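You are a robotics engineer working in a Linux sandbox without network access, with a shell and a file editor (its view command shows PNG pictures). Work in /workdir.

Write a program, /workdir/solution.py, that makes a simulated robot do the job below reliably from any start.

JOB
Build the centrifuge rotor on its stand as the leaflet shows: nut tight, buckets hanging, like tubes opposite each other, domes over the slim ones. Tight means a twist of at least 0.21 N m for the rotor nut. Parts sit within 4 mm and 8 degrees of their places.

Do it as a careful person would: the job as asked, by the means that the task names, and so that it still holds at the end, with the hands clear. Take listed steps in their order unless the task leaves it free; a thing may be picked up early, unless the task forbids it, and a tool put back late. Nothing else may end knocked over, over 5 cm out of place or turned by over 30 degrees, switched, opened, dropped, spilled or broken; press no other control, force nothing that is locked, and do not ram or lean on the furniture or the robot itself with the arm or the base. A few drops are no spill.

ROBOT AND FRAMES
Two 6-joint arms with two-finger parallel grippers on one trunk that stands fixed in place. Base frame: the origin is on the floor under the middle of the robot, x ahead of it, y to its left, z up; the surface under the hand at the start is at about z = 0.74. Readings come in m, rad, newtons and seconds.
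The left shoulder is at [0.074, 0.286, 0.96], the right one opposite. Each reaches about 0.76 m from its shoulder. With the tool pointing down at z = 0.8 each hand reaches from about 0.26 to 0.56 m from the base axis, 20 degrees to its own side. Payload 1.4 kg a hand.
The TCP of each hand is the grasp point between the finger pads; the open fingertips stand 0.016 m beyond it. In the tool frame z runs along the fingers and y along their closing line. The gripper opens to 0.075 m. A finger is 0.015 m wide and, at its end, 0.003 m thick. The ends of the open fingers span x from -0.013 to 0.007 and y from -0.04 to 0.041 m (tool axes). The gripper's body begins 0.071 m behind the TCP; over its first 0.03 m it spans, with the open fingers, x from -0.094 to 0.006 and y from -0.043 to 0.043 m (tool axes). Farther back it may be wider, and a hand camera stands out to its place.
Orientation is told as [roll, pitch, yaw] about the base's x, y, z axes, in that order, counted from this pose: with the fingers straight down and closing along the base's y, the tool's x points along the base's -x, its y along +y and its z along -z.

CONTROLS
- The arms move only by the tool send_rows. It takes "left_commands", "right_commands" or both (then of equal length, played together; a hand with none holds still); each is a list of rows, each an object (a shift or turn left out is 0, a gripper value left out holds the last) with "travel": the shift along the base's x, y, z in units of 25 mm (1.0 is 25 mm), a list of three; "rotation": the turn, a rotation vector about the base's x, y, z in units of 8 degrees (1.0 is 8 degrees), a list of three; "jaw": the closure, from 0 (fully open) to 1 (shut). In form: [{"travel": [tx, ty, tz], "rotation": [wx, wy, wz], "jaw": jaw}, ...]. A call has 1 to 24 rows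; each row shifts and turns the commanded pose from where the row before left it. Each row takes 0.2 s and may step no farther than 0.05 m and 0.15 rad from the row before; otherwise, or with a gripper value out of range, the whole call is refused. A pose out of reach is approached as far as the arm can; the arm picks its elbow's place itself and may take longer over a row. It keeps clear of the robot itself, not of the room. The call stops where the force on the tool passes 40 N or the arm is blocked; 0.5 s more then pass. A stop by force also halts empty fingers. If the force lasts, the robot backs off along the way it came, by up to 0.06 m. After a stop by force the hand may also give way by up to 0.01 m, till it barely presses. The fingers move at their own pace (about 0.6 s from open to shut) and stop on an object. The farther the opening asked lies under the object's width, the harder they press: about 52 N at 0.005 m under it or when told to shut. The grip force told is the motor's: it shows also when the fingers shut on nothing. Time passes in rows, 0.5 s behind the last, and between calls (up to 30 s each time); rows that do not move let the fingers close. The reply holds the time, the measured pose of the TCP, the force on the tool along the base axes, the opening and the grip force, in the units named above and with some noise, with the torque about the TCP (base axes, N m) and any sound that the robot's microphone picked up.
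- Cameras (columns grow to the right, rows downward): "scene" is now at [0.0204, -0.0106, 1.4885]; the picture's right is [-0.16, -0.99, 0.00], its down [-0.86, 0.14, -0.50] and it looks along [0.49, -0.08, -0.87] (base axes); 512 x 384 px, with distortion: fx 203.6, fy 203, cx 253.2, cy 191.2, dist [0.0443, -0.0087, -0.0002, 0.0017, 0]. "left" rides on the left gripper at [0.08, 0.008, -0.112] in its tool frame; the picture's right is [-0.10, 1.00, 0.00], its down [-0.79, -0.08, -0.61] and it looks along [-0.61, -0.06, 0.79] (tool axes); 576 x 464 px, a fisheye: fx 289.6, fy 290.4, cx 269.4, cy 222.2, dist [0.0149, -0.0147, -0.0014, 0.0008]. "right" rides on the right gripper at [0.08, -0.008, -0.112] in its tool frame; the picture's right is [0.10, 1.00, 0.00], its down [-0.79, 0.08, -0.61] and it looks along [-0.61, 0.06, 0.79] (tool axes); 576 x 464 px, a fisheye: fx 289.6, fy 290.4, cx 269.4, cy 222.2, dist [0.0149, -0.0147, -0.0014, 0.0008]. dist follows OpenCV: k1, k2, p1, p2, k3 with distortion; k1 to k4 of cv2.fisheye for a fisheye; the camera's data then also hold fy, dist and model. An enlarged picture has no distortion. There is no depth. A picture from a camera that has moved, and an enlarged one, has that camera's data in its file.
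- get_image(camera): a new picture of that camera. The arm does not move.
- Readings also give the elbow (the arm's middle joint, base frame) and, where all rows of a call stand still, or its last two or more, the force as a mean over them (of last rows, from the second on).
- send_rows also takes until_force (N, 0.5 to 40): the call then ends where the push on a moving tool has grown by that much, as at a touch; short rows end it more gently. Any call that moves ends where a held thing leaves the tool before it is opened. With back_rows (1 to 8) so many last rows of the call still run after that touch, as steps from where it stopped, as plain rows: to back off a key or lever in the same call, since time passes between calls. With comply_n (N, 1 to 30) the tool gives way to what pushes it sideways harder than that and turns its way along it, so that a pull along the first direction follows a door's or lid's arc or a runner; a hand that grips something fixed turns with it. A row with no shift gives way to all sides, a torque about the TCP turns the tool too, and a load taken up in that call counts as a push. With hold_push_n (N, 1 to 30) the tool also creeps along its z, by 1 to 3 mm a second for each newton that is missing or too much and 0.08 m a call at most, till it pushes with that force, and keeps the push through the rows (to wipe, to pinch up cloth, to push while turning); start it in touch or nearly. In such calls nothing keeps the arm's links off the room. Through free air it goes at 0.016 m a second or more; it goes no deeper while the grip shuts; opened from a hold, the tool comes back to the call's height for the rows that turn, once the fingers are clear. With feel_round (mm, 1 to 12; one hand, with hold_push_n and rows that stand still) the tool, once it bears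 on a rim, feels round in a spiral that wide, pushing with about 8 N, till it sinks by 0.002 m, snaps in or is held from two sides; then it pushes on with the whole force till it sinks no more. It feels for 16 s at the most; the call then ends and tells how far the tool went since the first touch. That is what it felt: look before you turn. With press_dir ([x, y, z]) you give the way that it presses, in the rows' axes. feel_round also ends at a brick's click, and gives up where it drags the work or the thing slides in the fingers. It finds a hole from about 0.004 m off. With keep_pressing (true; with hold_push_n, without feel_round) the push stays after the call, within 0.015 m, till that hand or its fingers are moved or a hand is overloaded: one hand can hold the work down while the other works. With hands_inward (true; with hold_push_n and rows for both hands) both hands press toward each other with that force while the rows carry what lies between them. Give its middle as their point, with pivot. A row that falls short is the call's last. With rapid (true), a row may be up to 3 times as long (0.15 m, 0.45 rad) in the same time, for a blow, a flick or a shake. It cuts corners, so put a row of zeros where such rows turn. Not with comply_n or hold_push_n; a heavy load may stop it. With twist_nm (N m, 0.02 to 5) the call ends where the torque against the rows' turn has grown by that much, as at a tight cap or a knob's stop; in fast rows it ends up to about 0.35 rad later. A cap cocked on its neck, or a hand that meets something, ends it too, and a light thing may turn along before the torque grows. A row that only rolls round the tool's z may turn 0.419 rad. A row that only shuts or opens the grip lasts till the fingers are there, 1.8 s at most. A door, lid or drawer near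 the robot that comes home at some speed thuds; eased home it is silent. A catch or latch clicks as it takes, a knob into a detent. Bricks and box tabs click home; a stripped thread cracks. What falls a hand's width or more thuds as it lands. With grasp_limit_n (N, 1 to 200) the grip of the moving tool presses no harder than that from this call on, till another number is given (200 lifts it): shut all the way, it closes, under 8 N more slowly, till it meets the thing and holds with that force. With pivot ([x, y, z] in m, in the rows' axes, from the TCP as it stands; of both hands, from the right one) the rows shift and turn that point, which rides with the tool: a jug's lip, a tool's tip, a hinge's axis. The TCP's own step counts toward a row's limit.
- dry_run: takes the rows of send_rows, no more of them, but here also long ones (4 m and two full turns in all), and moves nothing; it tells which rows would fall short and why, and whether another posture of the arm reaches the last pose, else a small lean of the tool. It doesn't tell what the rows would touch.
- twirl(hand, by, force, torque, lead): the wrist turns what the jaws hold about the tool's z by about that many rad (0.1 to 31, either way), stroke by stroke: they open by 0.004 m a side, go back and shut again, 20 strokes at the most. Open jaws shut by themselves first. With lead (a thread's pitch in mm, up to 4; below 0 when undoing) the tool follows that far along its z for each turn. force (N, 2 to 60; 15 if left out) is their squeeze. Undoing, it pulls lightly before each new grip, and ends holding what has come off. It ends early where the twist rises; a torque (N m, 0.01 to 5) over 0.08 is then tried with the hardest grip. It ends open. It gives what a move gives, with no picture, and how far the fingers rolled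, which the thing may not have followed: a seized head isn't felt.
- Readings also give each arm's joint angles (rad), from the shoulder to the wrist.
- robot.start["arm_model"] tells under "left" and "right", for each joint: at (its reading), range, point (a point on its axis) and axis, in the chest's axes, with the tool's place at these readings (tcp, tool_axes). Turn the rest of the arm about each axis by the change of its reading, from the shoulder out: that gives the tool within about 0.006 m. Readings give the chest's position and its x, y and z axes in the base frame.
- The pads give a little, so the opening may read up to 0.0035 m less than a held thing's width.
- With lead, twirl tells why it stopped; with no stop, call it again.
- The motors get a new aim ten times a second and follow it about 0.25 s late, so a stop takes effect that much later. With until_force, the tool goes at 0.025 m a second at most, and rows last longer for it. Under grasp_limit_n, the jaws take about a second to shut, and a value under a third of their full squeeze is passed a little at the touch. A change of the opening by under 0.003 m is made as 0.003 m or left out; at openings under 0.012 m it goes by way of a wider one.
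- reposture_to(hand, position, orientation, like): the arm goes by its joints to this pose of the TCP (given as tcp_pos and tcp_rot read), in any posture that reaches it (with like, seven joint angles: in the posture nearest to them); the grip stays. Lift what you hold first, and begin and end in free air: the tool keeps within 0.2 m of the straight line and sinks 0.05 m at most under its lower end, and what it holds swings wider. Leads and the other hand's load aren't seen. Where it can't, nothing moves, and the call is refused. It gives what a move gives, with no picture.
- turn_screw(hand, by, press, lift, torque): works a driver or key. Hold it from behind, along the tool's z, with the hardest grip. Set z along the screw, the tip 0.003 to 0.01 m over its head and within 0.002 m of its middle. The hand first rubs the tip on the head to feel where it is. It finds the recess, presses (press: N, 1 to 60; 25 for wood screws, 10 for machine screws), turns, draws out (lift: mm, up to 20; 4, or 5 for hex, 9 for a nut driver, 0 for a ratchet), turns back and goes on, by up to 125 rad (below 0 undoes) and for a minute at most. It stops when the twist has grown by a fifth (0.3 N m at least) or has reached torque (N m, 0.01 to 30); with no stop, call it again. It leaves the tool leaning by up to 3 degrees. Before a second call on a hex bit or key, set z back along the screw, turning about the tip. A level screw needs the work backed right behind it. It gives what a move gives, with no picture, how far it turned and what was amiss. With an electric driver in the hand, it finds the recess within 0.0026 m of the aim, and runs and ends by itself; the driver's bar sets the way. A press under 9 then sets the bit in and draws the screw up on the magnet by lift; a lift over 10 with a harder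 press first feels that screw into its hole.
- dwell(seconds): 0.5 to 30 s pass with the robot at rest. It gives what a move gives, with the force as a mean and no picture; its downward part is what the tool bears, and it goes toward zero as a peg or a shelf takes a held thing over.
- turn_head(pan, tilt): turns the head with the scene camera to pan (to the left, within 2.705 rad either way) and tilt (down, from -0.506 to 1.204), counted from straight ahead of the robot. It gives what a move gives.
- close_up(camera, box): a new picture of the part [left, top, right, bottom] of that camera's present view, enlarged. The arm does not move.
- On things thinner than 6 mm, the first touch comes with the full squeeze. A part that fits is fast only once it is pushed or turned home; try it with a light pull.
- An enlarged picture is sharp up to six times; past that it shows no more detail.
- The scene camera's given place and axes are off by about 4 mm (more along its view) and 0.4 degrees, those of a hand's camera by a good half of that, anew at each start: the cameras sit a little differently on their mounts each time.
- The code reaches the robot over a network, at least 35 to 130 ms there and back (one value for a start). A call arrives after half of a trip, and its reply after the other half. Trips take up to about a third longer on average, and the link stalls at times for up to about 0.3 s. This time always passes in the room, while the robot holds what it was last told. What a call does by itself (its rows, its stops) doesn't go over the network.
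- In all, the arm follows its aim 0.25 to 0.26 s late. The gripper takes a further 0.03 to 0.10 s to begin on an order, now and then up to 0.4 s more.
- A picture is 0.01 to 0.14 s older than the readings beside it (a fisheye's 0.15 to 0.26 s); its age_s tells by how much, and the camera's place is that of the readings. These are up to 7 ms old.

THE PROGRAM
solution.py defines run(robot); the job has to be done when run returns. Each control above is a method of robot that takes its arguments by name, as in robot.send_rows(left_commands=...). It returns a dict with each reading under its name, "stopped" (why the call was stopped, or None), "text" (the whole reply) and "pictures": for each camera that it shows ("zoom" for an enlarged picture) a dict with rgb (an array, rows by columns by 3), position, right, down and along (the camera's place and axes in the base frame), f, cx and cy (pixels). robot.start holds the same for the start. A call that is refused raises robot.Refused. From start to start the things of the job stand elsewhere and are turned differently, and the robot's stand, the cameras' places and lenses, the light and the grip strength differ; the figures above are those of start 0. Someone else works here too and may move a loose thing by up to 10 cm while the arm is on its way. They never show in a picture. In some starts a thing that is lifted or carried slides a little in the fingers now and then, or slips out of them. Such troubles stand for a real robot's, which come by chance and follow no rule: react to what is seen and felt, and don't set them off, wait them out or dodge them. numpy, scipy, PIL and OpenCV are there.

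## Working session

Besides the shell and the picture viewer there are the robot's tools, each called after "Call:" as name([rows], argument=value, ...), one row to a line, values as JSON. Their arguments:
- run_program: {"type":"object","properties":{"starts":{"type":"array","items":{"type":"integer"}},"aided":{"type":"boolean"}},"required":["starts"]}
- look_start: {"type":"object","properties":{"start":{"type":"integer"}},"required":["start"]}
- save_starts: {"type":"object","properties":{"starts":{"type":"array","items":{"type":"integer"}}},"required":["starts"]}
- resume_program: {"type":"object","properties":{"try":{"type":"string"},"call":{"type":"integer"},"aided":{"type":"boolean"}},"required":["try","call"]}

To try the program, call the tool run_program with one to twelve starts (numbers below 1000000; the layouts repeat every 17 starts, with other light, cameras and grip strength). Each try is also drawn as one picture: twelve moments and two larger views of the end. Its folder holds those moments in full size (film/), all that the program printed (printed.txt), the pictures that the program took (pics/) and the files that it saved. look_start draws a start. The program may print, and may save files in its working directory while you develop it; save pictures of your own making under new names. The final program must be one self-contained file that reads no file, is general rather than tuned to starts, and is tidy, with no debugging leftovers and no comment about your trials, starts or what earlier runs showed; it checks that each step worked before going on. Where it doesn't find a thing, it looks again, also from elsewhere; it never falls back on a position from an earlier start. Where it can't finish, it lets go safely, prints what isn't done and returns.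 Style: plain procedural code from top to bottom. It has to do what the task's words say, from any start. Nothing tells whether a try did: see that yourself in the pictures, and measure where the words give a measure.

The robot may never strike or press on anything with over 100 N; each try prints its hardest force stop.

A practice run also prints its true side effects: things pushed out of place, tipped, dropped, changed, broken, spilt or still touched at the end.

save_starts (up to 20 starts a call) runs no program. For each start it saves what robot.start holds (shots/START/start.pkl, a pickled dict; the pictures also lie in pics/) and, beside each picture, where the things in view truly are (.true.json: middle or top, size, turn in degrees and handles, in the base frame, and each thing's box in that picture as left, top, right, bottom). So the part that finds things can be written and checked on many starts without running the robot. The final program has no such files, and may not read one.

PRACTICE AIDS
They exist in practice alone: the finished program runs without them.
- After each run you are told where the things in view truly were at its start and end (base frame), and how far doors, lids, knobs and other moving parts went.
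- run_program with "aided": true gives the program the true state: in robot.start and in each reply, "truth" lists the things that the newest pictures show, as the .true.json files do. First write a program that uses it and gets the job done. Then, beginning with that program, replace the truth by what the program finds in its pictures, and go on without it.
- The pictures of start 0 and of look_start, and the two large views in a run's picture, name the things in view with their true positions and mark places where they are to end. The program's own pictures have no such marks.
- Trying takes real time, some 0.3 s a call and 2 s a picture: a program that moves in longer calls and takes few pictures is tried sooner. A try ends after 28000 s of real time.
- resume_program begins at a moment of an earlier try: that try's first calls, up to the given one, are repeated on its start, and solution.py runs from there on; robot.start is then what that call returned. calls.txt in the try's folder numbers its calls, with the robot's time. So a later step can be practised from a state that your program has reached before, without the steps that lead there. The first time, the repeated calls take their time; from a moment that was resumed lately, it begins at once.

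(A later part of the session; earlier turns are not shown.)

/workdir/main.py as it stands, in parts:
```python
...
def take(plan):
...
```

Call:
run_program(starts=[0,2,3,5,6,9,11,13], aided=true)

```text
start 0: the program ran to its end; ended at 1795 s after 1240 calls; force stops 0; side effects: none; picture: runs/026_start0/film.png
truly, at the start (base frame, m): rotor stand middle [0.485, -0.025, 0.804], turned -75.0 degrees; rotor yoke middle [0.391, 0.235, 0.755], turned -115.0 degrees; rotor bucket middle [0.66, 0.364, 0.784], turned -120.0 degrees; blue tube adapter middle [0.452, -0.164, 0.787], turned -77.0 degrees; wide spin tube middle [0.57, -0.194, 0.803], turned -90.0 degrees; rotor bucket middle [0.628, 0.271, 0.784], turned -71.0 degrees; yellow tube adapter middle [0.457, -0.355, 0.787], turned -83.0 degrees; slim spin tube middle [0.57, -0.252, 0.803], turned -90.0 degrees; aerosol dome middle [0.344, -0.126, 0.77], turned -54.0 degrees; rotor bucket middle [0.575, 0.184, 0.784], turned -85.0 degrees; blue tube adapter middle [0.359, -0.448, 0.787], turned -124.0 degrees; wide spin tube middle [0.569, -0.31, 0.803], turned -90.0 degrees; rotor bucket middle [0.598, 0.105, 0.784], turned -92.0 degrees; yellow tube adapter middle [0.424, -0.282, 0.787], turned -92.0 degrees; slim spin tube middle [0.569, -0.368, 0.803], turned -90.0 degrees; aerosol dome middle [0.308, -0.282, 0.77], turned -98.0 degrees
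truly, at the end (base frame, m): rotor stand middle [0.486, -0.025, 0.804], turned -76.0 degrees; rotor yoke middle [0.486, -0.025, 0.841], turned -166.0 degrees; rotor bucket middle [0.656, 0.352, 0.765], turned 160.0 degrees; blue tube adapter middle [0.444, -0.162, 0.787], turned -87.0 degrees; wide spin tube middle [0.444, -0.161, 0.805], turned -29.0 degrees; rotor bucket middle [0.504, -0.098, 0.812], turned -76.0 degrees; yellow tube adapter middle [0.504, -0.099, 0.82], turned -48.0 degrees; slim spin tube middle [0.429, -0.282, 0.805], turned -156.0 degrees; aerosol dome middle [0.505, -0.1, 0.877], turned -60.0 degrees; rotor bucket middle [0.494, 0.172, 0.765], turned -58.0 degrees; blue tube adapter middle [0.362, -0.449, 0.787], turned -123.0 degrees; wide spin tube middle [0.362, -0.449, 0.805], turned -121.0 degrees; rotor bucket middle [0.559, -0.007, 0.813], turned -166.0 degrees; yellow tube adapter middle [0.428, -0.282, 0.787], turned -92.0 degrees; slim spin tube middle [0.505, -0.1, 0.838], turned -55.0 degrees; aerosol dome middle [0.308, -0.282, 0.77], turned -98.0 degrees
FAIL hang_buckets Unfinished('a bucket could not be put into its place')
FAIL insert_adapters Unfinished('a yellow adapter could not be put into its place')

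start 2: the program ran to its end; ended at 2580 s after 1471 calls; force stops 0; side effects: none; picture: runs/026_start2/film.png
truly, at the start (base frame, m): rotor stand middle [0.469, -0.076, 0.804], turned -82.0 degrees; rotor yoke middle [0.377, 0.189, 0.755], turned -96.0 degrees; rotor bucket middle [0.487, 0.355, 0.784], turned -101.0 degrees; blue tube adapter middle [0.545, -0.192, 0.787], turned -68.0 degrees; wide spin tube middle [0.576, -0.275, 0.803], turned -77.0 degrees; rotor bucket middle [0.594, 0.274, 0.784], turned -122.0 degrees; yellow tube adapter middle [0.478, -0.354, 0.787], turned -86.0 degrees; slim spin tube middle [0.589, -0.331, 0.803], turned -77.0 degrees; aerosol dome middle [0.312, -0.167, 0.77], turned -107.0 degrees; rotor bucket middle [0.562, 0.185, 0.784], turned -86.0 degrees; blue tube adapter middle [0.387, -0.461, 0.787], turned -68.0 degrees; wide spin tube middle [0.602, -0.388, 0.803], turned -77.0 degrees; rotor bucket middle [0.57, 0.1, 0.784], turned -111.0 degrees; yellow tube adapter middle [0.488, -0.283, 0.787], turned -83.0 degrees; slim spin tube middle [0.616, -0.444, 0.803], turned -77.0 degrees; aerosol dome middle [0.405, -0.293, 0.77], turned -96.0 degrees
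truly, at the end (base frame, m): rotor stand middle [0.469, -0.076, 0.804], turned -81.0 degrees; rotor yoke middle [0.469, -0.076, 0.84], turned -82.0 degrees; rotor bucket middle [0.564, 0.368, 0.765], turned 108.0 degrees; blue tube adapter middle [0.544, -0.066, 0.822], turned -29.0 degrees; wide spin tube middle [0.545, -0.066, 0.84], turned -52.0 degrees; rotor bucket middle [0.544, -0.065, 0.814], turned -173.0 degrees; yellow tube adapter middle [0.396, -0.087, 0.822], turned -47.0 degrees; slim spin tube middle [0.485, -0.401, 0.749], turned -177.0 degrees; aerosol dome middle [0.312, -0.167, 0.77], turned -107.0 degrees; rotor bucket middle [0.396, -0.086, 0.814], turned -172.0 degrees; blue tube adapter middle [0.387, -0.461, 0.787], turned -68.0 degrees; wide spin tube middle [0.881, -0.226, 0.756], turned -171.0 degrees; rotor bucket middle [0.478, -0.149, 0.813], turned -82.0 degrees; yellow tube adapter middle [0.478, -0.149, 0.821], turned -62.0 degrees; slim spin tube middle [0.479, -0.15, 0.839], turned -53.0 degrees; aerosol dome middle [0.48, -0.15, 0.878], turned -81.0 degrees
FAIL hang_buckets Unfinished('a bucket could not be put into its place')
FAIL insert_tubes Unfinished('a wide tube could not be put into its place')

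start 3: the program ran to its end; ended at 1360 s after 825 calls; force stops 0; side effects: none; picture: runs/026_start3/film.png
truly, at the start (base frame, m): rotor stand middle [0.473, -0.048, 0.804], turned -122.0 degrees; rotor yoke middle [0.365, 0.222, 0.755], turned -85.0 degrees; rotor bucket middle [0.556, 0.343, 0.784], turned -94.0 degrees; blue tube adapter middle [0.429, -0.175, 0.787], turned -96.0 degrees; wide spin tube middle [0.539, -0.252, 0.803], turned -74.0 degrees; rotor bucket middle [0.658, 0.269, 0.784], turned -58.0 degrees; yellow tube adapter middle [0.447, -0.358, 0.787], turned -88.0 degrees; slim spin tube middle [0.555, -0.308, 0.803], turned -74.0 degrees; aerosol dome middle [0.346, -0.192, 0.77], turned -100.0 degrees; rotor bucket middle [0.539, 0.197, 0.784], turned -79.0 degrees; blue tube adapter middle [0.43, -0.44, 0.787], turned -67.0 degrees; wide spin tube middle [0.571, -0.364, 0.803], turned -74.0 degrees; rotor bucket middle [0.581, 0.1, 0.784], turned -111.0 degrees; yellow tube adapter middle [0.429, -0.267, 0.787], turned -89.0 degrees; slim spin tube middle [0.587, -0.419, 0.803], turned -74.0 degrees; aerosol dome middle [0.328, -0.31, 0.77], turned -91.0 degrees
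truly, at the end (base frame, m): rotor stand middle [0.473, -0.048, 0.804], turned -122.0 degrees; rotor yoke middle [0.472, -0.049, 0.84], turned -123.0 degrees; rotor bucket middle [0.409, -0.008, 0.814], turned 147.0 degrees; blue tube adapter middle [0.432, -0.112, 0.822], turned -95.0 degrees; wide spin tube middle [0.513, 0.014, 0.84], turned -49.0 degrees; rotor bucket middle [0.535, -0.09, 0.814], turned -32.0 degrees; yellow tube adapter middle [0.534, -0.089, 0.822], turned -51.0 degrees; slim spin tube middle [0.409, -0.006, 0.84], turned -38.0 degrees; aerosol dome middle [0.409, -0.007, 0.879], turned -88.0 degrees; rotor bucket middle [0.513, 0.014, 0.814], turned -123.0 degrees; blue tube adapter middle [0.513, 0.013, 0.822], turned -12.0 degrees; wide spin tube middle [0.878, -0.429, 0.756], turned -171.0 degrees; rotor bucket middle [0.432, -0.112, 0.814], turned -123.0 degrees; yellow tube adapter middle [0.409, -0.007, 0.822], turned -53.0 degrees; slim spin tube middle [0.534, -0.089, 0.84], turned -30.0 degrees; aerosol dome middle [0.535, -0.089, 0.879], turned -87.0 degrees
FAIL insert_tubes Unfinished('a wide tube was not found')

start 5: the program ran to its end; ended at 2313 s after 1463 calls; force stops 0; side effects: ro dome0 is still touched; picture: runs/026_start5/film.png
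truly, at the start (base frame, m): rotor stand middle [0.469, -0.065, 0.804], turned -117.0 degrees; rotor yoke middle [0.387, 0.174, 0.755], turned -86.0 degrees; rotor bucket middle [0.56, 0.385, 0.784], turned -127.0 degrees; blue tube adapter middle [0.427, -0.201, 0.787], turned -84.0 degrees; wide spin tube middle [0.546, -0.235, 0.803], turned -84.0 degrees; rotor bucket middle [0.663, 0.272, 0.784], turned -82.0 degrees; yellow tube adapter middle [0.438, -0.352, 0.787], turned -115.0 degrees; slim spin tube middle [0.552, -0.293, 0.803], turned -84.0 degrees; aerosol dome middle [0.335, -0.127, 0.77], turned -69.0 degrees; rotor bucket middle [0.541, 0.184, 0.784], turned -88.0 degrees; blue tube adapter middle [0.451, -0.453, 0.787], turned -80.0 degrees; wide spin tube middle [0.558, -0.35, 0.803], turned -84.0 degrees; rotor bucket middle [0.551, 0.107, 0.784], turned -99.0 degrees; yellow tube adapter middle [0.444, -0.275, 0.787], turned -84.0 degrees; slim spin tube middle [0.563, -0.408, 0.803], turned -84.0 degrees; aerosol dome middle [0.308, -0.265, 0.77], turned -58.0 degrees
truly, at the end (base frame, m): rotor stand middle [0.469, -0.065, 0.804], turned -117.0 degrees; rotor yoke middle [0.469, -0.065, 0.841], turned -117.0 degrees; rotor bucket middle [0.536, -0.098, 0.812], turned 153.0 degrees; blue tube adapter middle [0.431, -0.201, 0.787], turned -84.0 degrees; wide spin tube middle [0.431, -0.201, 0.805], turned -75.0 degrees; rotor bucket middle [0.663, 0.272, 0.784], turned -82.0 degrees; yellow tube adapter middle [0.447, -0.342, 0.787], turned 178.0 degrees; slim spin tube middle [0.446, -0.341, 0.805], turned -79.0 degrees; rotor bucket middle [0.502, 0.001, 0.813], turned -116.0 degrees; blue tube adapter middle [0.503, 0.002, 0.821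], turned -20.0 degrees; wide spin tube middle [0.504, 0.001, 0.839], turned -44.0 degrees; rotor bucket middle [0.433, -0.132, 0.816], turned -117.0 degrees; yellow tube adapter middle [0.537, -0.098, 0.82], turned -68.0 degrees; slim spin tube middle [0.538, -0.098, 0.838], turned -51.0 degrees; aerosol dome middle [0.539, -0.098, 0.877], turned -83.0 degrees; rotor nut middle [0.255, -0.323, 0.749], turned 160.0 degrees
FAIL fasten_nut Unfinished('a nut was not found')
FAIL hang_buckets Unfinished('a bucket could not be put into its place')
FAIL insert_adapters Unfinished('a yellow adapter could not be put into its place')
FAIL put_on_domes Unfinished('a dome was not found')

start 6: the program ran to its end; ended at 1933 s after 1244 calls; force stops 0; side effects: none; picture: runs/026_start6/film.png
truly, at the start (base frame, m): rotor stand middle [0.502, -0.03, 0.804], turned -117.0 degrees; rotor yoke middle [0.362, 0.18, 0.755], turned -88.0 degrees; rotor bucket middle [0.636, 0.356, 0.784], turned -119.0 degrees; blue tube adapter middle [0.453, -0.163, 0.787], turned -67.0 degrees; wide spin tube middle [0.566, -0.221, 0.803], turned -85.0 degrees; rotor bucket middle [0.498, 0.331, 0.784], turned -117.0 degrees; yellow tube adapter middle [0.484, -0.351, 0.787], turned -97.0 degrees; slim spin tube middle [0.571, -0.278, 0.803], turned -85.0 degrees; aerosol dome middle [0.334, -0.129, 0.77], turned -102.0 degrees; rotor bucket middle [0.57, 0.231, 0.784], turned -96.0 degrees; blue tube adapter middle [0.407, -0.469, 0.787], turned -106.0 degrees; wide spin tube middle [0.576, -0.336, 0.803], turned -85.0 degrees; rotor bucket middle [0.55, 0.152, 0.784], turned -100.0 degrees; yellow tube adapter middle [0.432, -0.287, 0.787], turned -95.0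 degrees; slim spin tube middle [0.581, -0.394, 0.803], turned -85.0 degrees; aerosol dome middle [0.331, -0.282, 0.77], turned -116.0 degrees
truly, at the end (base frame, m): rotor stand middle [0.502, -0.03, 0.804], turned -117.0 degrees; rotor yoke middle [0.502, -0.029, 0.84], turned -117.0 degrees; rotor bucket middle [0.568, -0.064, 0.813], turned 154.0 degrees; blue tube adapter middle [0.455, -0.152, 0.787], turned -173.0 degrees; wide spin tube middle [0.537, 0.038, 0.84], turned -60.0 degrees; rotor bucket middle [0.535, 0.037, 0.814], turned -116.0 degrees; yellow tube adapter middle [0.568, -0.064, 0.822], turned -60.0 degrees; slim spin tube middle [0.467, -0.096, 0.84], turned -59.0 degrees; aerosol dome middle [0.568, -0.065, 0.878], turned -107.0 degrees; rotor bucket middle [0.467, -0.096, 0.814], turned -117.0 degrees; blue tube adapter middle [0.536, 0.037, 0.822], turned -47.0 degrees; wide spin tube middle [0.455, -0.152, 0.805], turned -162.0 degrees; rotor bucket middle [0.574, 0.064, 0.765], turned 25.0 degrees; yellow tube adapter middle [0.467, -0.095, 0.822], turned -72.0 degrees; slim spin tube middle [0.568, -0.064, 0.839], turned -49.0 degrees; aerosol dome middle [0.468, -0.095, 0.879], turned -98.0 degrees
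FAIL hang_buckets Unfinished('a bucket could not be put into its place')

start 9: the program ran to its end; ended at 1306 s after 913 calls; force stops 0; side effects: none; picture: runs/026_start9/film.png
truly, at the start (base frame, m): rotor stand middle [0.495, -0.053, 0.804], turned -69.0 degrees; rotor yoke middle [0.403, 0.177, 0.755], turned -91.0 degrees; rotor bucket middle [0.52, 0.343, 0.784], turned -89.0 degrees; blue tube adapter middle [0.447, -0.188, 0.787], turned -81.0 degrees; wide spin tube middle [0.614, -0.246, 0.803], turned -103.0 degrees; rotor bucket middle [0.635, 0.28, 0.784], turned -118.0 degrees; yellow tube adapter middle [0.476, -0.362, 0.787], turned -74.0 degrees; slim spin tube middle [0.601, -0.302, 0.803], turned -103.0 degrees; aerosol dome middle [0.358, -0.133, 0.77], turned -97.0 degrees; rotor bucket middle [0.573, 0.189, 0.784], turned -100.0 degrees; blue tube adapter middle [0.405, -0.467, 0.787], turned -95.0 degrees; wide spin tube middle [0.588, -0.359, 0.803], turned -103.0 degrees; rotor bucket middle [0.601, 0.105, 0.784], turned -80.0 degrees; yellow tube adapter middle [0.469, -0.278, 0.787], turned -107.0 degrees; slim spin tube middle [0.574, -0.415, 0.803], turned -103.0 degrees; aerosol dome middle [0.366, -0.218, 0.77], turned -71.0 degrees
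truly, at the end (base frame, m): rotor stand middle [0.495, -0.053, 0.804], turned -69.0 degrees; rotor yoke middle [0.495, -0.053, 0.84], turned -70.0 degrees; rotor bucket middle [0.468, 0.017, 0.814], turned -70.0 degrees; blue tube adapter middle [0.566, -0.027, 0.822], turned -75.0 degrees; wide spin tube middle [0.566, -0.027, 0.84], turned -74.0 degrees; rotor bucket middle [0.566, -0.027, 0.814], turned -160.0 degrees; yellow tube adapter middle [0.469, 0.017, 0.822], turned -29.0 degrees; slim spin tube middle [0.469, 0.018, 0.84], turned -63.0 degrees; aerosol dome middle [0.468, 0.018, 0.879], turned -91.0 degrees; rotor bucket middle [0.424, -0.078, 0.814], turned -160.0 degrees; blue tube adapter middle [0.424, -0.078, 0.822], turned -41.0 degrees; wide spin tube middle [0.424, -0.077, 0.84], turned -63.0 degrees; rotor bucket middle [0.52, -0.123, 0.814], turned -69.0 degrees; yellow tube adapter middle [0.565, -0.167, 0.761], turned 149.0 degrees; slim spin tube middle [0.574, -0.415, 0.803], turned -114.0 degrees; aerosol dome middle [0.521, -0.123, 0.879], turned -66.0 degrees
FAIL insert_adapters Unfinished('a yellow adapter has fallen where no hand can take it')
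FAIL insert_tubes Unfinished('a wide tube could not be put into its place')

start 11: the program ran to its end; ended at 2365 s after 1552 calls; force stops 1, the hardest at 40 N; side effects: none; picture: runs/026_start11/film.png
truly, at the start (base frame, m): rotor stand middle [0.473, -0.025, 0.804], turned -79.0 degrees; rotor yoke middle [0.41, 0.209, 0.755], turned -99.0 degrees; rotor bucket middle [0.612, 0.366, 0.784], turned -114.0 degrees; blue tube adapter middle [0.445, -0.21, 0.787], turned -107.0 degrees; wide spin tube middle [0.58, -0.252, 0.803], turned -107.0 degrees; rotor bucket middle [0.599, 0.261, 0.784], turned -92.0 degrees; yellow tube adapter middle [0.433, -0.345, 0.787], turned -89.0 degrees; slim spin tube middle [0.563, -0.308, 0.803], turned -107.0 degrees; aerosol dome middle [0.299, -0.196, 0.77], turned -97.0 degrees; rotor bucket middle [0.579, 0.184, 0.784], turned -82.0 degrees; blue tube adapter middle [0.329, -0.457, 0.787], turned -57.0 degrees; wide spin tube middle [0.547, -0.363, 0.803], turned -107.0 degrees; rotor bucket middle [0.572, 0.088, 0.784], turned -90.0 degrees; yellow tube adapter middle [0.52, -0.169, 0.787], turned -65.0 degrees; slim spin tube middle [0.53, -0.419, 0.803], turned -107.0 degrees; aerosol dome middle [0.324, -0.284, 0.77], turned -92.0 degrees
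truly, at the end (base frame, m): rotor stand middle [0.473, -0.025, 0.804], turned -79.0 degrees; rotor yoke middle [0.472, -0.025, 0.84], turned -79.0 degrees; rotor bucket middle [0.487, -0.098, 0.813], turned -79.0 degrees; blue tube adapter middle [0.546, -0.011, 0.822], turned -92.0 degrees; wide spin tube middle [0.546, -0.012, 0.84], turned -82.0 degrees; rotor bucket middle [0.546, -0.011, 0.814], turned -169.0 degrees; yellow tube adapter middle [0.398, -0.039, 0.822], turned -40.0 degrees; slim spin tube middle [0.488, -0.097, 0.839], turned -82.0 degrees; aerosol dome middle [0.299, -0.196, 0.77], turned -97.0 degrees; rotor bucket middle [0.398, -0.039, 0.814], turned -169.0 degrees; blue tube adapter middle [0.329, -0.457, 0.787], turned -57.0 degrees; wide spin tube middle [0.329, -0.457, 0.805], turned -128.0 degrees; rotor bucket middle [0.505, 0.146, 0.765], turned -149.0 degrees; yellow tube adapter middle [0.487, -0.097, 0.822], turned -112.0 degrees; slim spin tube middle [0.442, -0.214, 0.75], turned -122.0 degrees; aerosol dome middle [0.487, -0.098, 0.878], turned -97.0 degrees
FAIL fasten_nut Unfinished('a nut was not found')
FAIL hang_buckets Unfinished('a bucket could not be put into its place')
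FAIL insert_tubes Unfinished('a wide tube could not be put into its place')

start 13: the program ran to its end; ended at 2762 s after 1909 calls; force stops 0; side effects: none; picture: runs/026_start13/film.png
truly, at the start (base frame, m): rotor stand middle [0.508, -0.065, 0.804], turned -124.0 degrees; rotor yoke middle [0.378, 0.166, 0.755], turned -89.0 degrees; rotor bucket middle [0.589, 0.337, 0.784], turned -85.0 degrees; blue tube adapter middle [0.424, -0.192, 0.787], turned -103.0 degrees; wide spin tube middle [0.591, -0.221, 0.803], turned -94.0 degrees; rotor bucket middle [0.585, 0.261, 0.784], turned -93.0 degrees; yellow tube adapter middle [0.465, -0.351, 0.787], turned -100.0 degrees; slim spin tube middle [0.587, -0.279, 0.803], turned -94.0 degrees; aerosol dome middle [0.329, -0.153, 0.77], turned -94.0 degrees; rotor bucket middle [0.535, 0.177, 0.784], turned -82.0 degrees; blue tube adapter middle [0.449, -0.475, 0.787], turned -68.0 degrees; wide spin tube middle [0.583, -0.337, 0.803], turned -94.0 degrees; rotor bucket middle [0.537, 0.077, 0.784], turned -98.0 degrees; yellow tube adapter middle [0.496, -0.285, 0.787], turned -88.0 degrees; slim spin tube middle [0.58, -0.395, 0.803], turned -94.0 degrees; aerosol dome middle [0.346, -0.285, 0.77], turned -129.0 degrees
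truly, at the end (base frame, m): rotor stand middle [0.508, -0.065, 0.804], turned -124.0 degrees; rotor yoke middle [0.508, -0.065, 0.84], turned -124.0 degrees; rotor bucket middle [0.522, 0.367, 0.765], turned -101.0 degrees; blue tube adapter middle [0.468, -0.128, 0.822], turned -89.0 degrees; wide spin tube middle [0.468, -0.128, 0.84], turned -79.0 degrees; rotor bucket middle [0.467, -0.127, 0.814], turned -124.0 degrees; yellow tube adapter middle [0.474, -0.361, 0.787], turned -106.0 degrees; slim spin tube middle [0.474, -0.361, 0.805], turned -108.0 degrees; aerosol dome middle [0.551, -0.002, 0.879], turned -120.0 degrees; rotor bucket middle [0.529, 0.172, 0.765], turned -19.0 degrees; blue tube adapter middle [0.506, -0.388, 0.761], turned -39.0 degrees; wide spin tube middle [0.67, -0.345, 0.757], turned -94.0 degrees; rotor bucket middle [0.551, -0.003, 0.814], turned -124.0 degrees; yellow tube adapter middle [0.551, -0.003, 0.822], turned -67.0 degrees; slim spin tube middle [0.551, -0.003, 0.84], turned -54.0 degrees; aerosol dome middle [0.467, -0.128, 0.879], turned -110.0 degrees
FAIL hang_buckets Unfinished('a bucket could not be put into its place')
FAIL insert_adapters Unfinished('a blue adapter could not be put into its place')
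FAIL insert_tubes Unfinished('a wide tube was not found')
```

```bash
cd /workdir; cat > tools/ev.py <<'EOF'
import sys,re,glob
for run in sys.argv[1:]:
    print('-----',run); last=None; out=[]
    L=open('/workdir/runs/%s/log.txt'%run).read().split('\n'); c=0; after=False
    for l in L:
        m=re.match(r'(?:  c|L)(\d+)',l)
        if m: c=m.group(1)
        if l.startswith('== DROP'): out.append('\n  DROP %s@%s'%(l[8:].split(' row')[0],c)); after=True
        elif l.startswith('####'): after=False
        elif l.startswith('main.Unf') or 'Error' in l: out.append('\n  !!'+l[-50:])
        m=re.match(r'== take c(\d+) (\w)\w+ (.*?) score(\S+) tilt(\d+) take(\S+) put\S+( LYING)? seat \[(.*?)\] axis \[(.*?)\]',l)
        if m and after: out.append(' %s%s:%s@%s'%(''.join(w[0] for w in m.group(3).split()),m.group(2).upper(),('L%s>%s,s%s'%(m.group(5),'up' if m.group(9).endswith('1.0') else 'lay',m.group(4)) if m.group(7) else ''),m.group(1)))
        if after and l.startswith('== take -> False'): out.append('!t')
        if after and l.startswith('== set_in -> False'): out.append('!s')
    print(''.join(out))
EOF
python tools/ev.py $(ls runs | grep 026_)
```

```text
----- 026_start0

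  DROP nut@73!s nR:@76
  DROP bucket@117!s bL:@128 bL:@158!s bL:@212!s bL:L50>up,s0.87@408!s bL:@441!t bL:L82>lay,s0.40@475
  !!finished: a bucket could not be put into its place
  !!: a yellow adapter could not be put into its place
  DROP wide tube@1026!s wtR:@1030 stR:@1060
  DROP slim tube@1070!s wtR:@1102 stR:L65>up,s1.00@1137 stR:@1170
----- 026_start11

  DROP nut@59!s
  !!main.Unfinished: a nut was not found
  DROP bucket@106!s bL:@117 bL:@147 bL:@177
  !!finished: a bucket could not be put into its place
  DROP blue adapter@339!s baR:@357 yaR:@389 yaR:@421!t yaR:@432
  DROP slim tube@555!s wtR:@569
  DROP wide tube@579!s wtR:@588 stR:L89>lay,s0.40@620 stR:L58>up,s1.00@653!s stR:L58>up,s1.00@749!s stR:L58>up,s1.00@846!s stR:L58>up,s1.00@944!s stR:L58>up,s1.00@1054!s stR:L58>up,s1.00@1161!s stR:L58>up,s1.00@1271!s stR:L58>up,s1.00@1374!s
  !!ished: a wide tube could not be put into its place
----- 026_start13

  DROP nut@70!s nR:@74
  DROP bucket@109!s bL:@116
  DROP bucket@126!s bL:@132 bL:@167
  DROP bucket@181!s bL:@187 bL:L42>up,s1.00@226!s bL:L42>up,s1.00@357!s bL:L42>up,s1.00@505!s bL:L42>up,s1.00@656!s bL:L42>up,s1.00@807!s
  !!finished: a bucket could not be put into its place
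  !!ed: a blue adapter could not be put into its place
  DROP slim tube@1444!s stR:@1447 wtR:@1485!s wtR:L138>lay,s0.15@1609 wtR:L65>up,s0.56@1651!t wtR:L65>up,s0.65@1668!t wtR:L65>up,s0.84@1681 wtR:@1718!s
  !!main.Unfinished: a wide tube was not found
----- 026_start2

  DROP bucket@199!s
  !!finished: a bucket could not be put into its place
  DROP wide tube@485!s wtR:@532 stR:@602!t stR:@649 stR:@734
  DROP slim tube@747!s stR:L114>lay,s0.13@788!t stR:L114>lay,s0.20@842!t stR:L114>lay,s0.20@895!t stR:L114>lay,s0.20@948!t stR:L114>lay,s0.25@1001!t stR:L114>lay,s0.21@1054!t stR:L114>lay,s0.28@1109 stR:L65>up,s0.60@1180!s stR:L65>up,s0.61@1314!s
  !!ished: a wide tube could not be put into its place
  DROP dome@1419!s dR:@1424
----- 026_start3

  DROP yoke@62!s yL:@65
  DROP bucket@203!s bL:@210 bL:L42>up,s1.00@244 bL:@279
  DROP wide tube@455!s wtR:@491 stR:@559 stR:@625
  !!main.Unfinished: a wide tube was not found
  DROP dome@723!s dR:@728 dR:L50>up,s1.00@768 dR:@794
----- 026_start5

  DROP yoke@30!s yL:@33
  !!main.Unfinished: a nut was not found
  DROP bucket@212!s bL:@229
  !!finished: a bucket could not be put into its place
  DROP yellow adapter@406!s yaR:@412 yaR:@440
  DROP yellow adapter@450!s yaR:L89>lay,s0.40@457 yaR:L50>up,s1.00@486!s yaR:L50>up,s1.00@576!s yaR:L50>up,s1.00@669!s yaR:L50>up,s1.00@759!s yaR:L50>up,s1.00@851!s yaR:L50>up,s1.00@947!s yaR:L50>up,s1.00@1040!s yaR:L50>up,s1.00@1135
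  !!: a yellow adapter could not be put into its place
  DROP slim tube@1282!s stR:@1285 wtR:@1316
  DROP dome@1365!s dR:@1401
  !!main.Unfinished: a dome was not found
----- 026_start6

  DROP nut@57!s nR:@60
  DROP bucket@161!s bL:@173!s bL:@283!s bL:@394!s bL:@507!s bL:@611
  !!finished: a bucket could not be put into its place
  DROP blue adapter@813!s baR:@819 yaR:@857 yaR:@892
  DROP wide tube@942!s wtR:@948 stR:@978 stR:@1009 wtR:L50>up,s0.84@1050 wtR:@1085
  DROP dome@1136!s dR:@1142 dR:@1171!s dR:@1210
----- 026_start9

  DROP nut@63!s nR:@67
  DROP yellow adapter@332!s baR:@343
  !!ellow adapter has fallen where no hand can take it
  !!ished: a wide tube could not be put into its place
```

```bash
cd /workdir; cat > tools/lg.py <<'EOF'
import sys,re
run,a,b=sys.argv[1],int(sys.argv[2]),int(sys.argv[3]); c=0; w=int(sys.argv[4]) if len(sys.argv)>4 else 190
for l in open('/workdir/runs/%s/log.txt'%run):
    m=re.match(r'(?:  c|L)(\d+)',l)
    if m: c=int(m.group(1))
    if a<=c<=b: print(re.sub(r' t\d+ | stops so far.*| T\[.*?\]',' ',l.rstrip())[:w])
EOF
python tools/lg.py 026_start5 484 512 240; echo; python tools/lg.py 026_start13 226 250 240
```

```text
  c484 r n4 d[0.1 -0.0 13.0] r[0.0 0.0 0.0] -> [364.4 -326.3 819.9] F[-0.1 0.6 -0.7]  w58.1
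  c485 r n8 d[-10.5 2.0 24.0] r[-10.3 -21.6 5.1] -> [355.6 -324.7 843.9] F[0.6 -0.2 -1.1]  w75.1
L486 r f660 corr[-0.1 -0.9 0.3 -0.1 -0.0 -0.0] fi1:95 do8:88 ye33:95
== take c486 right yellow adapter score1.00 tilt50 take-180 put-180 LYING seat [453.0 -359.0 740.0] axis [0.0 0.0 1.0]
  c487 r n7 d[-3.7 3.0 -1.9] r[-7.4 -15.4 -6.2] -> [352.9 -324.0 841.6] F[0.1 -0.5 0.3]  w58.1
L488 r f289 corr[-0.1 -0.4 0.8 0.1 -0.0 -0.0] bl4:88 do8:89 wi10:86 wi11:84 sl14:61 bu16:49 bu18:67 yo19:55 ye30:71 ye34:90
  c489 r n5 d[4.1 0.5 -34.1] r[-0.4 -0.1 -0.0] -> [358.1 -323.6 809.8] F[0.9 0.1 0.9]  w58.1
L490 r f530 corr[0.4 -0.4 0.8 -0.1 0.0 0.0] do8:82 sl14:88 ye34:93
  c491 r n5 d[-1.3 -0.1 -39.6] r[0.0 0.7 0.4] -> [357.9 -324.6 770.2] F[0.0 -0.1 -0.2]  w58.1
L492 r f537 corr[0.4 0.6 1.2 -0.1 0.1 0.1] do8:81 ye34:92
  c493 r n4 d[-1.0 -0.6 -2.8] r[0.1 -0.1 0.1] -> [355.9 -324.3 767.8] F[0.1 1.3 0.9]  w58.1
  c494 r n4 d[1.4 -0.1 0.7] r[0.0 -0.2 -0.1] -> [356.0 -324.2 767.7] F[0.1 0.5 0.1]  w58.1
  c495 r n4 d[1.3 -0.3 0.8] r[0.1 -0.1 -0.1] -> [356.2 -324.2 767.8] F[-0.2 0.8 -0.7]  w58.1
  c496 r n4 d[1.1 -0.2 0.7] r[0.0 -0.2 -0.1] -> [359.8 -324.1 769.2] F[-0.1 0.3 0.1]  w58.1
  c497 r n1 d[0.0 0.0 0.0] r[0.0 0.0 0.0] -> [358.8 -324.1 768.6] F[0.2 -0.1 0.6]  w41.1
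== take -> True
== set_in c497 right yellow adapter score1.00 tilt50 take-180 put-180 seat [453.1 -359.0 740.0] axis [0.0 0.0 1.0]
  c498 r n4 d[0.1 -0.1 24.2] r[-0.0 0.0 -0.0] -> [353.8 -324.0 786.9] F[0.4 0.2 -1.8]  w41.1
  c499 r n4 d[4.9 0.0 6.2] r[0.1 -1.6 -0.0] -> [358.3 -323.6 792.9] F[-0.5 1.0 -1.3]  w41.1
  c500 r n24 d[95.2 -42.8 60.0] r[87.4 37.1 -57.0] -> [458.5 -367.6 861.0] F[-1.4 1.9 -1.1]  w41.1
  c501 r n3 d[0.0 0.0 0.0] r[0.0 0.0 0.0] -> [458.5 -368.0 861.0] F[-2.0 0.8 0.1]  w41.1
  c502 r n4 d[-4.6 1.7 -10.3] r[2.6 -0.8 0.1] -> [456.0 -366.7 853.3] F[0.9 -0.5 0.1]  w41.1
L503 r f563 corr[-1.1 -0.6 -0.8 -0.3 -0.2 0.0] bl4:87 sl12:87 ye34:97
     held yellow adapter at [454.9 -359.7 808.5] lean[0.4 0.2] yaw74.3 inhand[7.5 -1.7 3.6 -49.8 1.1] ([0.462, -0.352, 0.804], 180.0, 1)
  c504 r n4 d[-2.2 0.5 -9.2] r[0.2 -0.3 0.3] -> [452.4 -366.0 843.9] F[-0.6 0.2 -0.9]  w41.1
  c505 r n4 d[0.6 -0.7 -0.5] r[-0.3 -0.4 -0.2] -> [453.3 -366.2 842.2] F[0.5 -0.4 -0.9]  w41.1
L506 r f589 corr[-0.4 -0.1 -0.6 -0.1 -0.1 -0.0] ye34:95
     held yellow adapter at [453.4 -358.6 797.6] lean[-0.3 0.1] yaw74.7 inhand[7.5 -1.7 3.6 -49.8 1.0] ([0.46, -0.351, 0.793], -180.0, 0)
  c507 r n5 d[-0.1 -0.4 -8.0] r[0.1 0.3 -0.1] -> [453.7 -366.7 836.6] F[-1.2 0.7 0.4]  w41.1
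  c508 r n4 d[-0.8 -0.2 -5.3] r[-0.2 0.4 0.1] -> [453.9 -366.6 836.2] F[-0.8 -0.4 1.5]  w41.1
  c509 r n4 d[-1.0 -0.3 -4.9] r[-0.3 0.2 0.2] -> [454.2 -366.6 836.0] F[-0.6 -0.3 3.1]  w41.1
  c510 r n19 d[0.0 0.0 0.0] r[0.0 0.0 0.0] -> [455.4 -366.0 836.3] F[0.1 -0.1 2.5]  w41.1
  c511 r n4 d[-2.4 -0.9 -4.9] r[-1.6 0.6 0.7] -> [455.2 -365.6 835.9] F[1.4 -0.5 3.7]  w41.1
  c512 r n4 d[-2.2 -1.3 -4.5] r[-1.4 0.7 0.6] -> [454.5 -365.8 835.0] F[0.0 0.5 4.7]  w41.1

L226 l f658 corr[0.9 -0.1 -0.4 -0.1 -0.1 -0.2] fi0:98 bu21:93
== take c226 left bucket score1.00 tilt42 take-180 put-180 LYING seat [506.5 281.9 740.0] axis [0.0 0.0 1.0]
  c227 l n8 d[38.4 -6.1 -0.4] r[-2.8 -23.9 -5.3] -> [509.1 378.5 843.5] F[0.6 0.1 0.3]  w63.9
L228 l f289 corr[-0.1 0.3 0.2 -0.2 -0.0 0.1] bu23:72 bu24:87
  c229 l n5 d[-4.2 0.5 -30.9] r[-0.0 -0.4 -0.1] -> [504.0 380.0 814.7] F[0.7 0.4 0.7]  w63.9
L230 l f393 corr[0.3 0.2 0.0 -0.1 0.0 -0.0] bu24:90
  c231 l n6 d[0.3 -1.0 -42.9] r[0.1 0.0 -0.2] -> [505.6 379.6 773.3] F[1.0 0.2 1.0]  w63.9
L232 l f368 corr[0.4 0.6 -0.1 -0.1 -0.1 0.0] bu24:96
  c233 l n4 d[-1.3 -1.7 -3.5] r[-0.0 0.4 -0.1] -> [505.7 379.0 770.7] F[-0.7 -0.5 1.1]  w63.9
  c234 l n4 d[-1.0 -0.5 -1.0] r[-0.2 0.4 -0.0] -> [504.8 378.9 770.1] F[-0.8 0.4 0.0]  w63.9
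  c235 l n1 d[0.0 0.0 0.0] r[0.0 0.0 0.0] -> [503.6 378.4 769.3] F[0.1 0.7 1.3]  w49.5
== take -> True
== set_in c235 left bucket score1.00 tilt42 take-180 put-180 seat [506.3 281.9 740.0] axis [0.0 0.0 1.0]
  c236 l n4 d[0.1 -0.2 24.6] r[-0.0 0.0 -0.0] -> [495.2 375.9 780.6] F[0.7 0.3 -1.9]  w49.5
  c237 l n4 d[8.3 2.0 14.0] r[0.6 -2.3 0.1] -> [500.1 377.4 792.4] F[0.2 -0.4 -0.8]  w49.5
  c238 l n24 d[-1.2 -106.3 8.3] r[76.3 59.2 -59.2] -> [513.9 276.4 825.6] F[-3.2 1.3 -1.2]  w49.5
  c239 l n3 d[0.0 0.0 0.0] r[0.0 0.0 0.0] -> [513.9 276.4 825.8] F[-1.3 1.3 -0.9]  w49.5
  c240 l n4 d[-7.3 1.0 -10.7] r[3.5 -0.4 0.3] -> [508.3 277.1 815.9] F[0.5 0.7 -1.8]  w49.5
L241 l f457 corr[-0.0 0.4 -0.0 -0.1 -0.0 -0.0] bu24:100
     held bucket at [507.3 283.5 810.8] lean[0.3 -0.0] yaw90.1 inhand[30.5 -0.8 -24.7 -42.3 0.2] ([0.519, 0.278, 0.809], -105.0, 0)
  c242 l n4 d[-1.2 -1.7 -14.8] r[-0.4 -0.2 0.1] -> [507.8 276.1 809.7] F[0.1 0.4 3.5]  w49.5
  c243 l n4 d[-0.6 -0.3 -8.6] r[-0.4 -0.3 0.3] -> [508.4 275.7 809.0] F[1.6 0.1 6.2]  w49.5
  c244 l n4 d[-1.2 0.1 -7.9] r[-0.5 0.0 0.2] -> [508.6 276.1 808.2] F[0.0 -1.2 7.0]  w49.5
  c245 l n4 d[-1.4 -0.3 -7.2] r[-0.3 0.3 0.1] -> [508.7 275.7 807.7] F[-0.3 -0.6 9.8]  w49.5
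L246 l f462 corr[-0.1 0.5 0.2 -0.1 -0.1 -0.0] bu24:93
     held bucket at [507.7 282.4 802.7] lean[-0.4 -0.3] yaw-102.7 inhand[30.4 -0.8 -24.6 -41.9 0.1] ([0.518, 0.277, 0.803], -105.0, 0)
  c247 l n4 d[-1.5 -0.4 -9.9] r[-0.3 0.4 0.2] -> [508.8 276.1 807.1] F[-2.8 1.0 10.6]  w49.5
  c248 l n4 d[-1.7 -0.3 -9.1] r[-0.3 0.3 0.1] -> [509.6 275.7 806.2] F[-4.3 1.3 14.4]  w49.5
  c249 l n4 d[-2.4 0.1 -8.2] r[-0.3 0.1 0.4] -> [509.5 275.8 805.8] F[-3.2 1.8 16.3]  w49.5
  c250 l n4 d[-2.3 -0.0 -7.7] r[-0.5 -0.2 0.4] -> [509.5 276.0 805.4] F[-0.8 -0.4 20.4]  w49.5
```

```bash
cd /workdir; ls; wc -l src/*.py
```

```text
__pycache__
lib.py
main.py
pics
runs
shots
solution.py
src
src_022
start0
tools
view
  168 src/a_base.py
  142 src/b_shapes.py
  526 src/c_vision.py
  154 src/d_motion.py
  164 src/e_plan.py
  392 src/f_steps.py
   82 src/z_run.py
 1628 total
```

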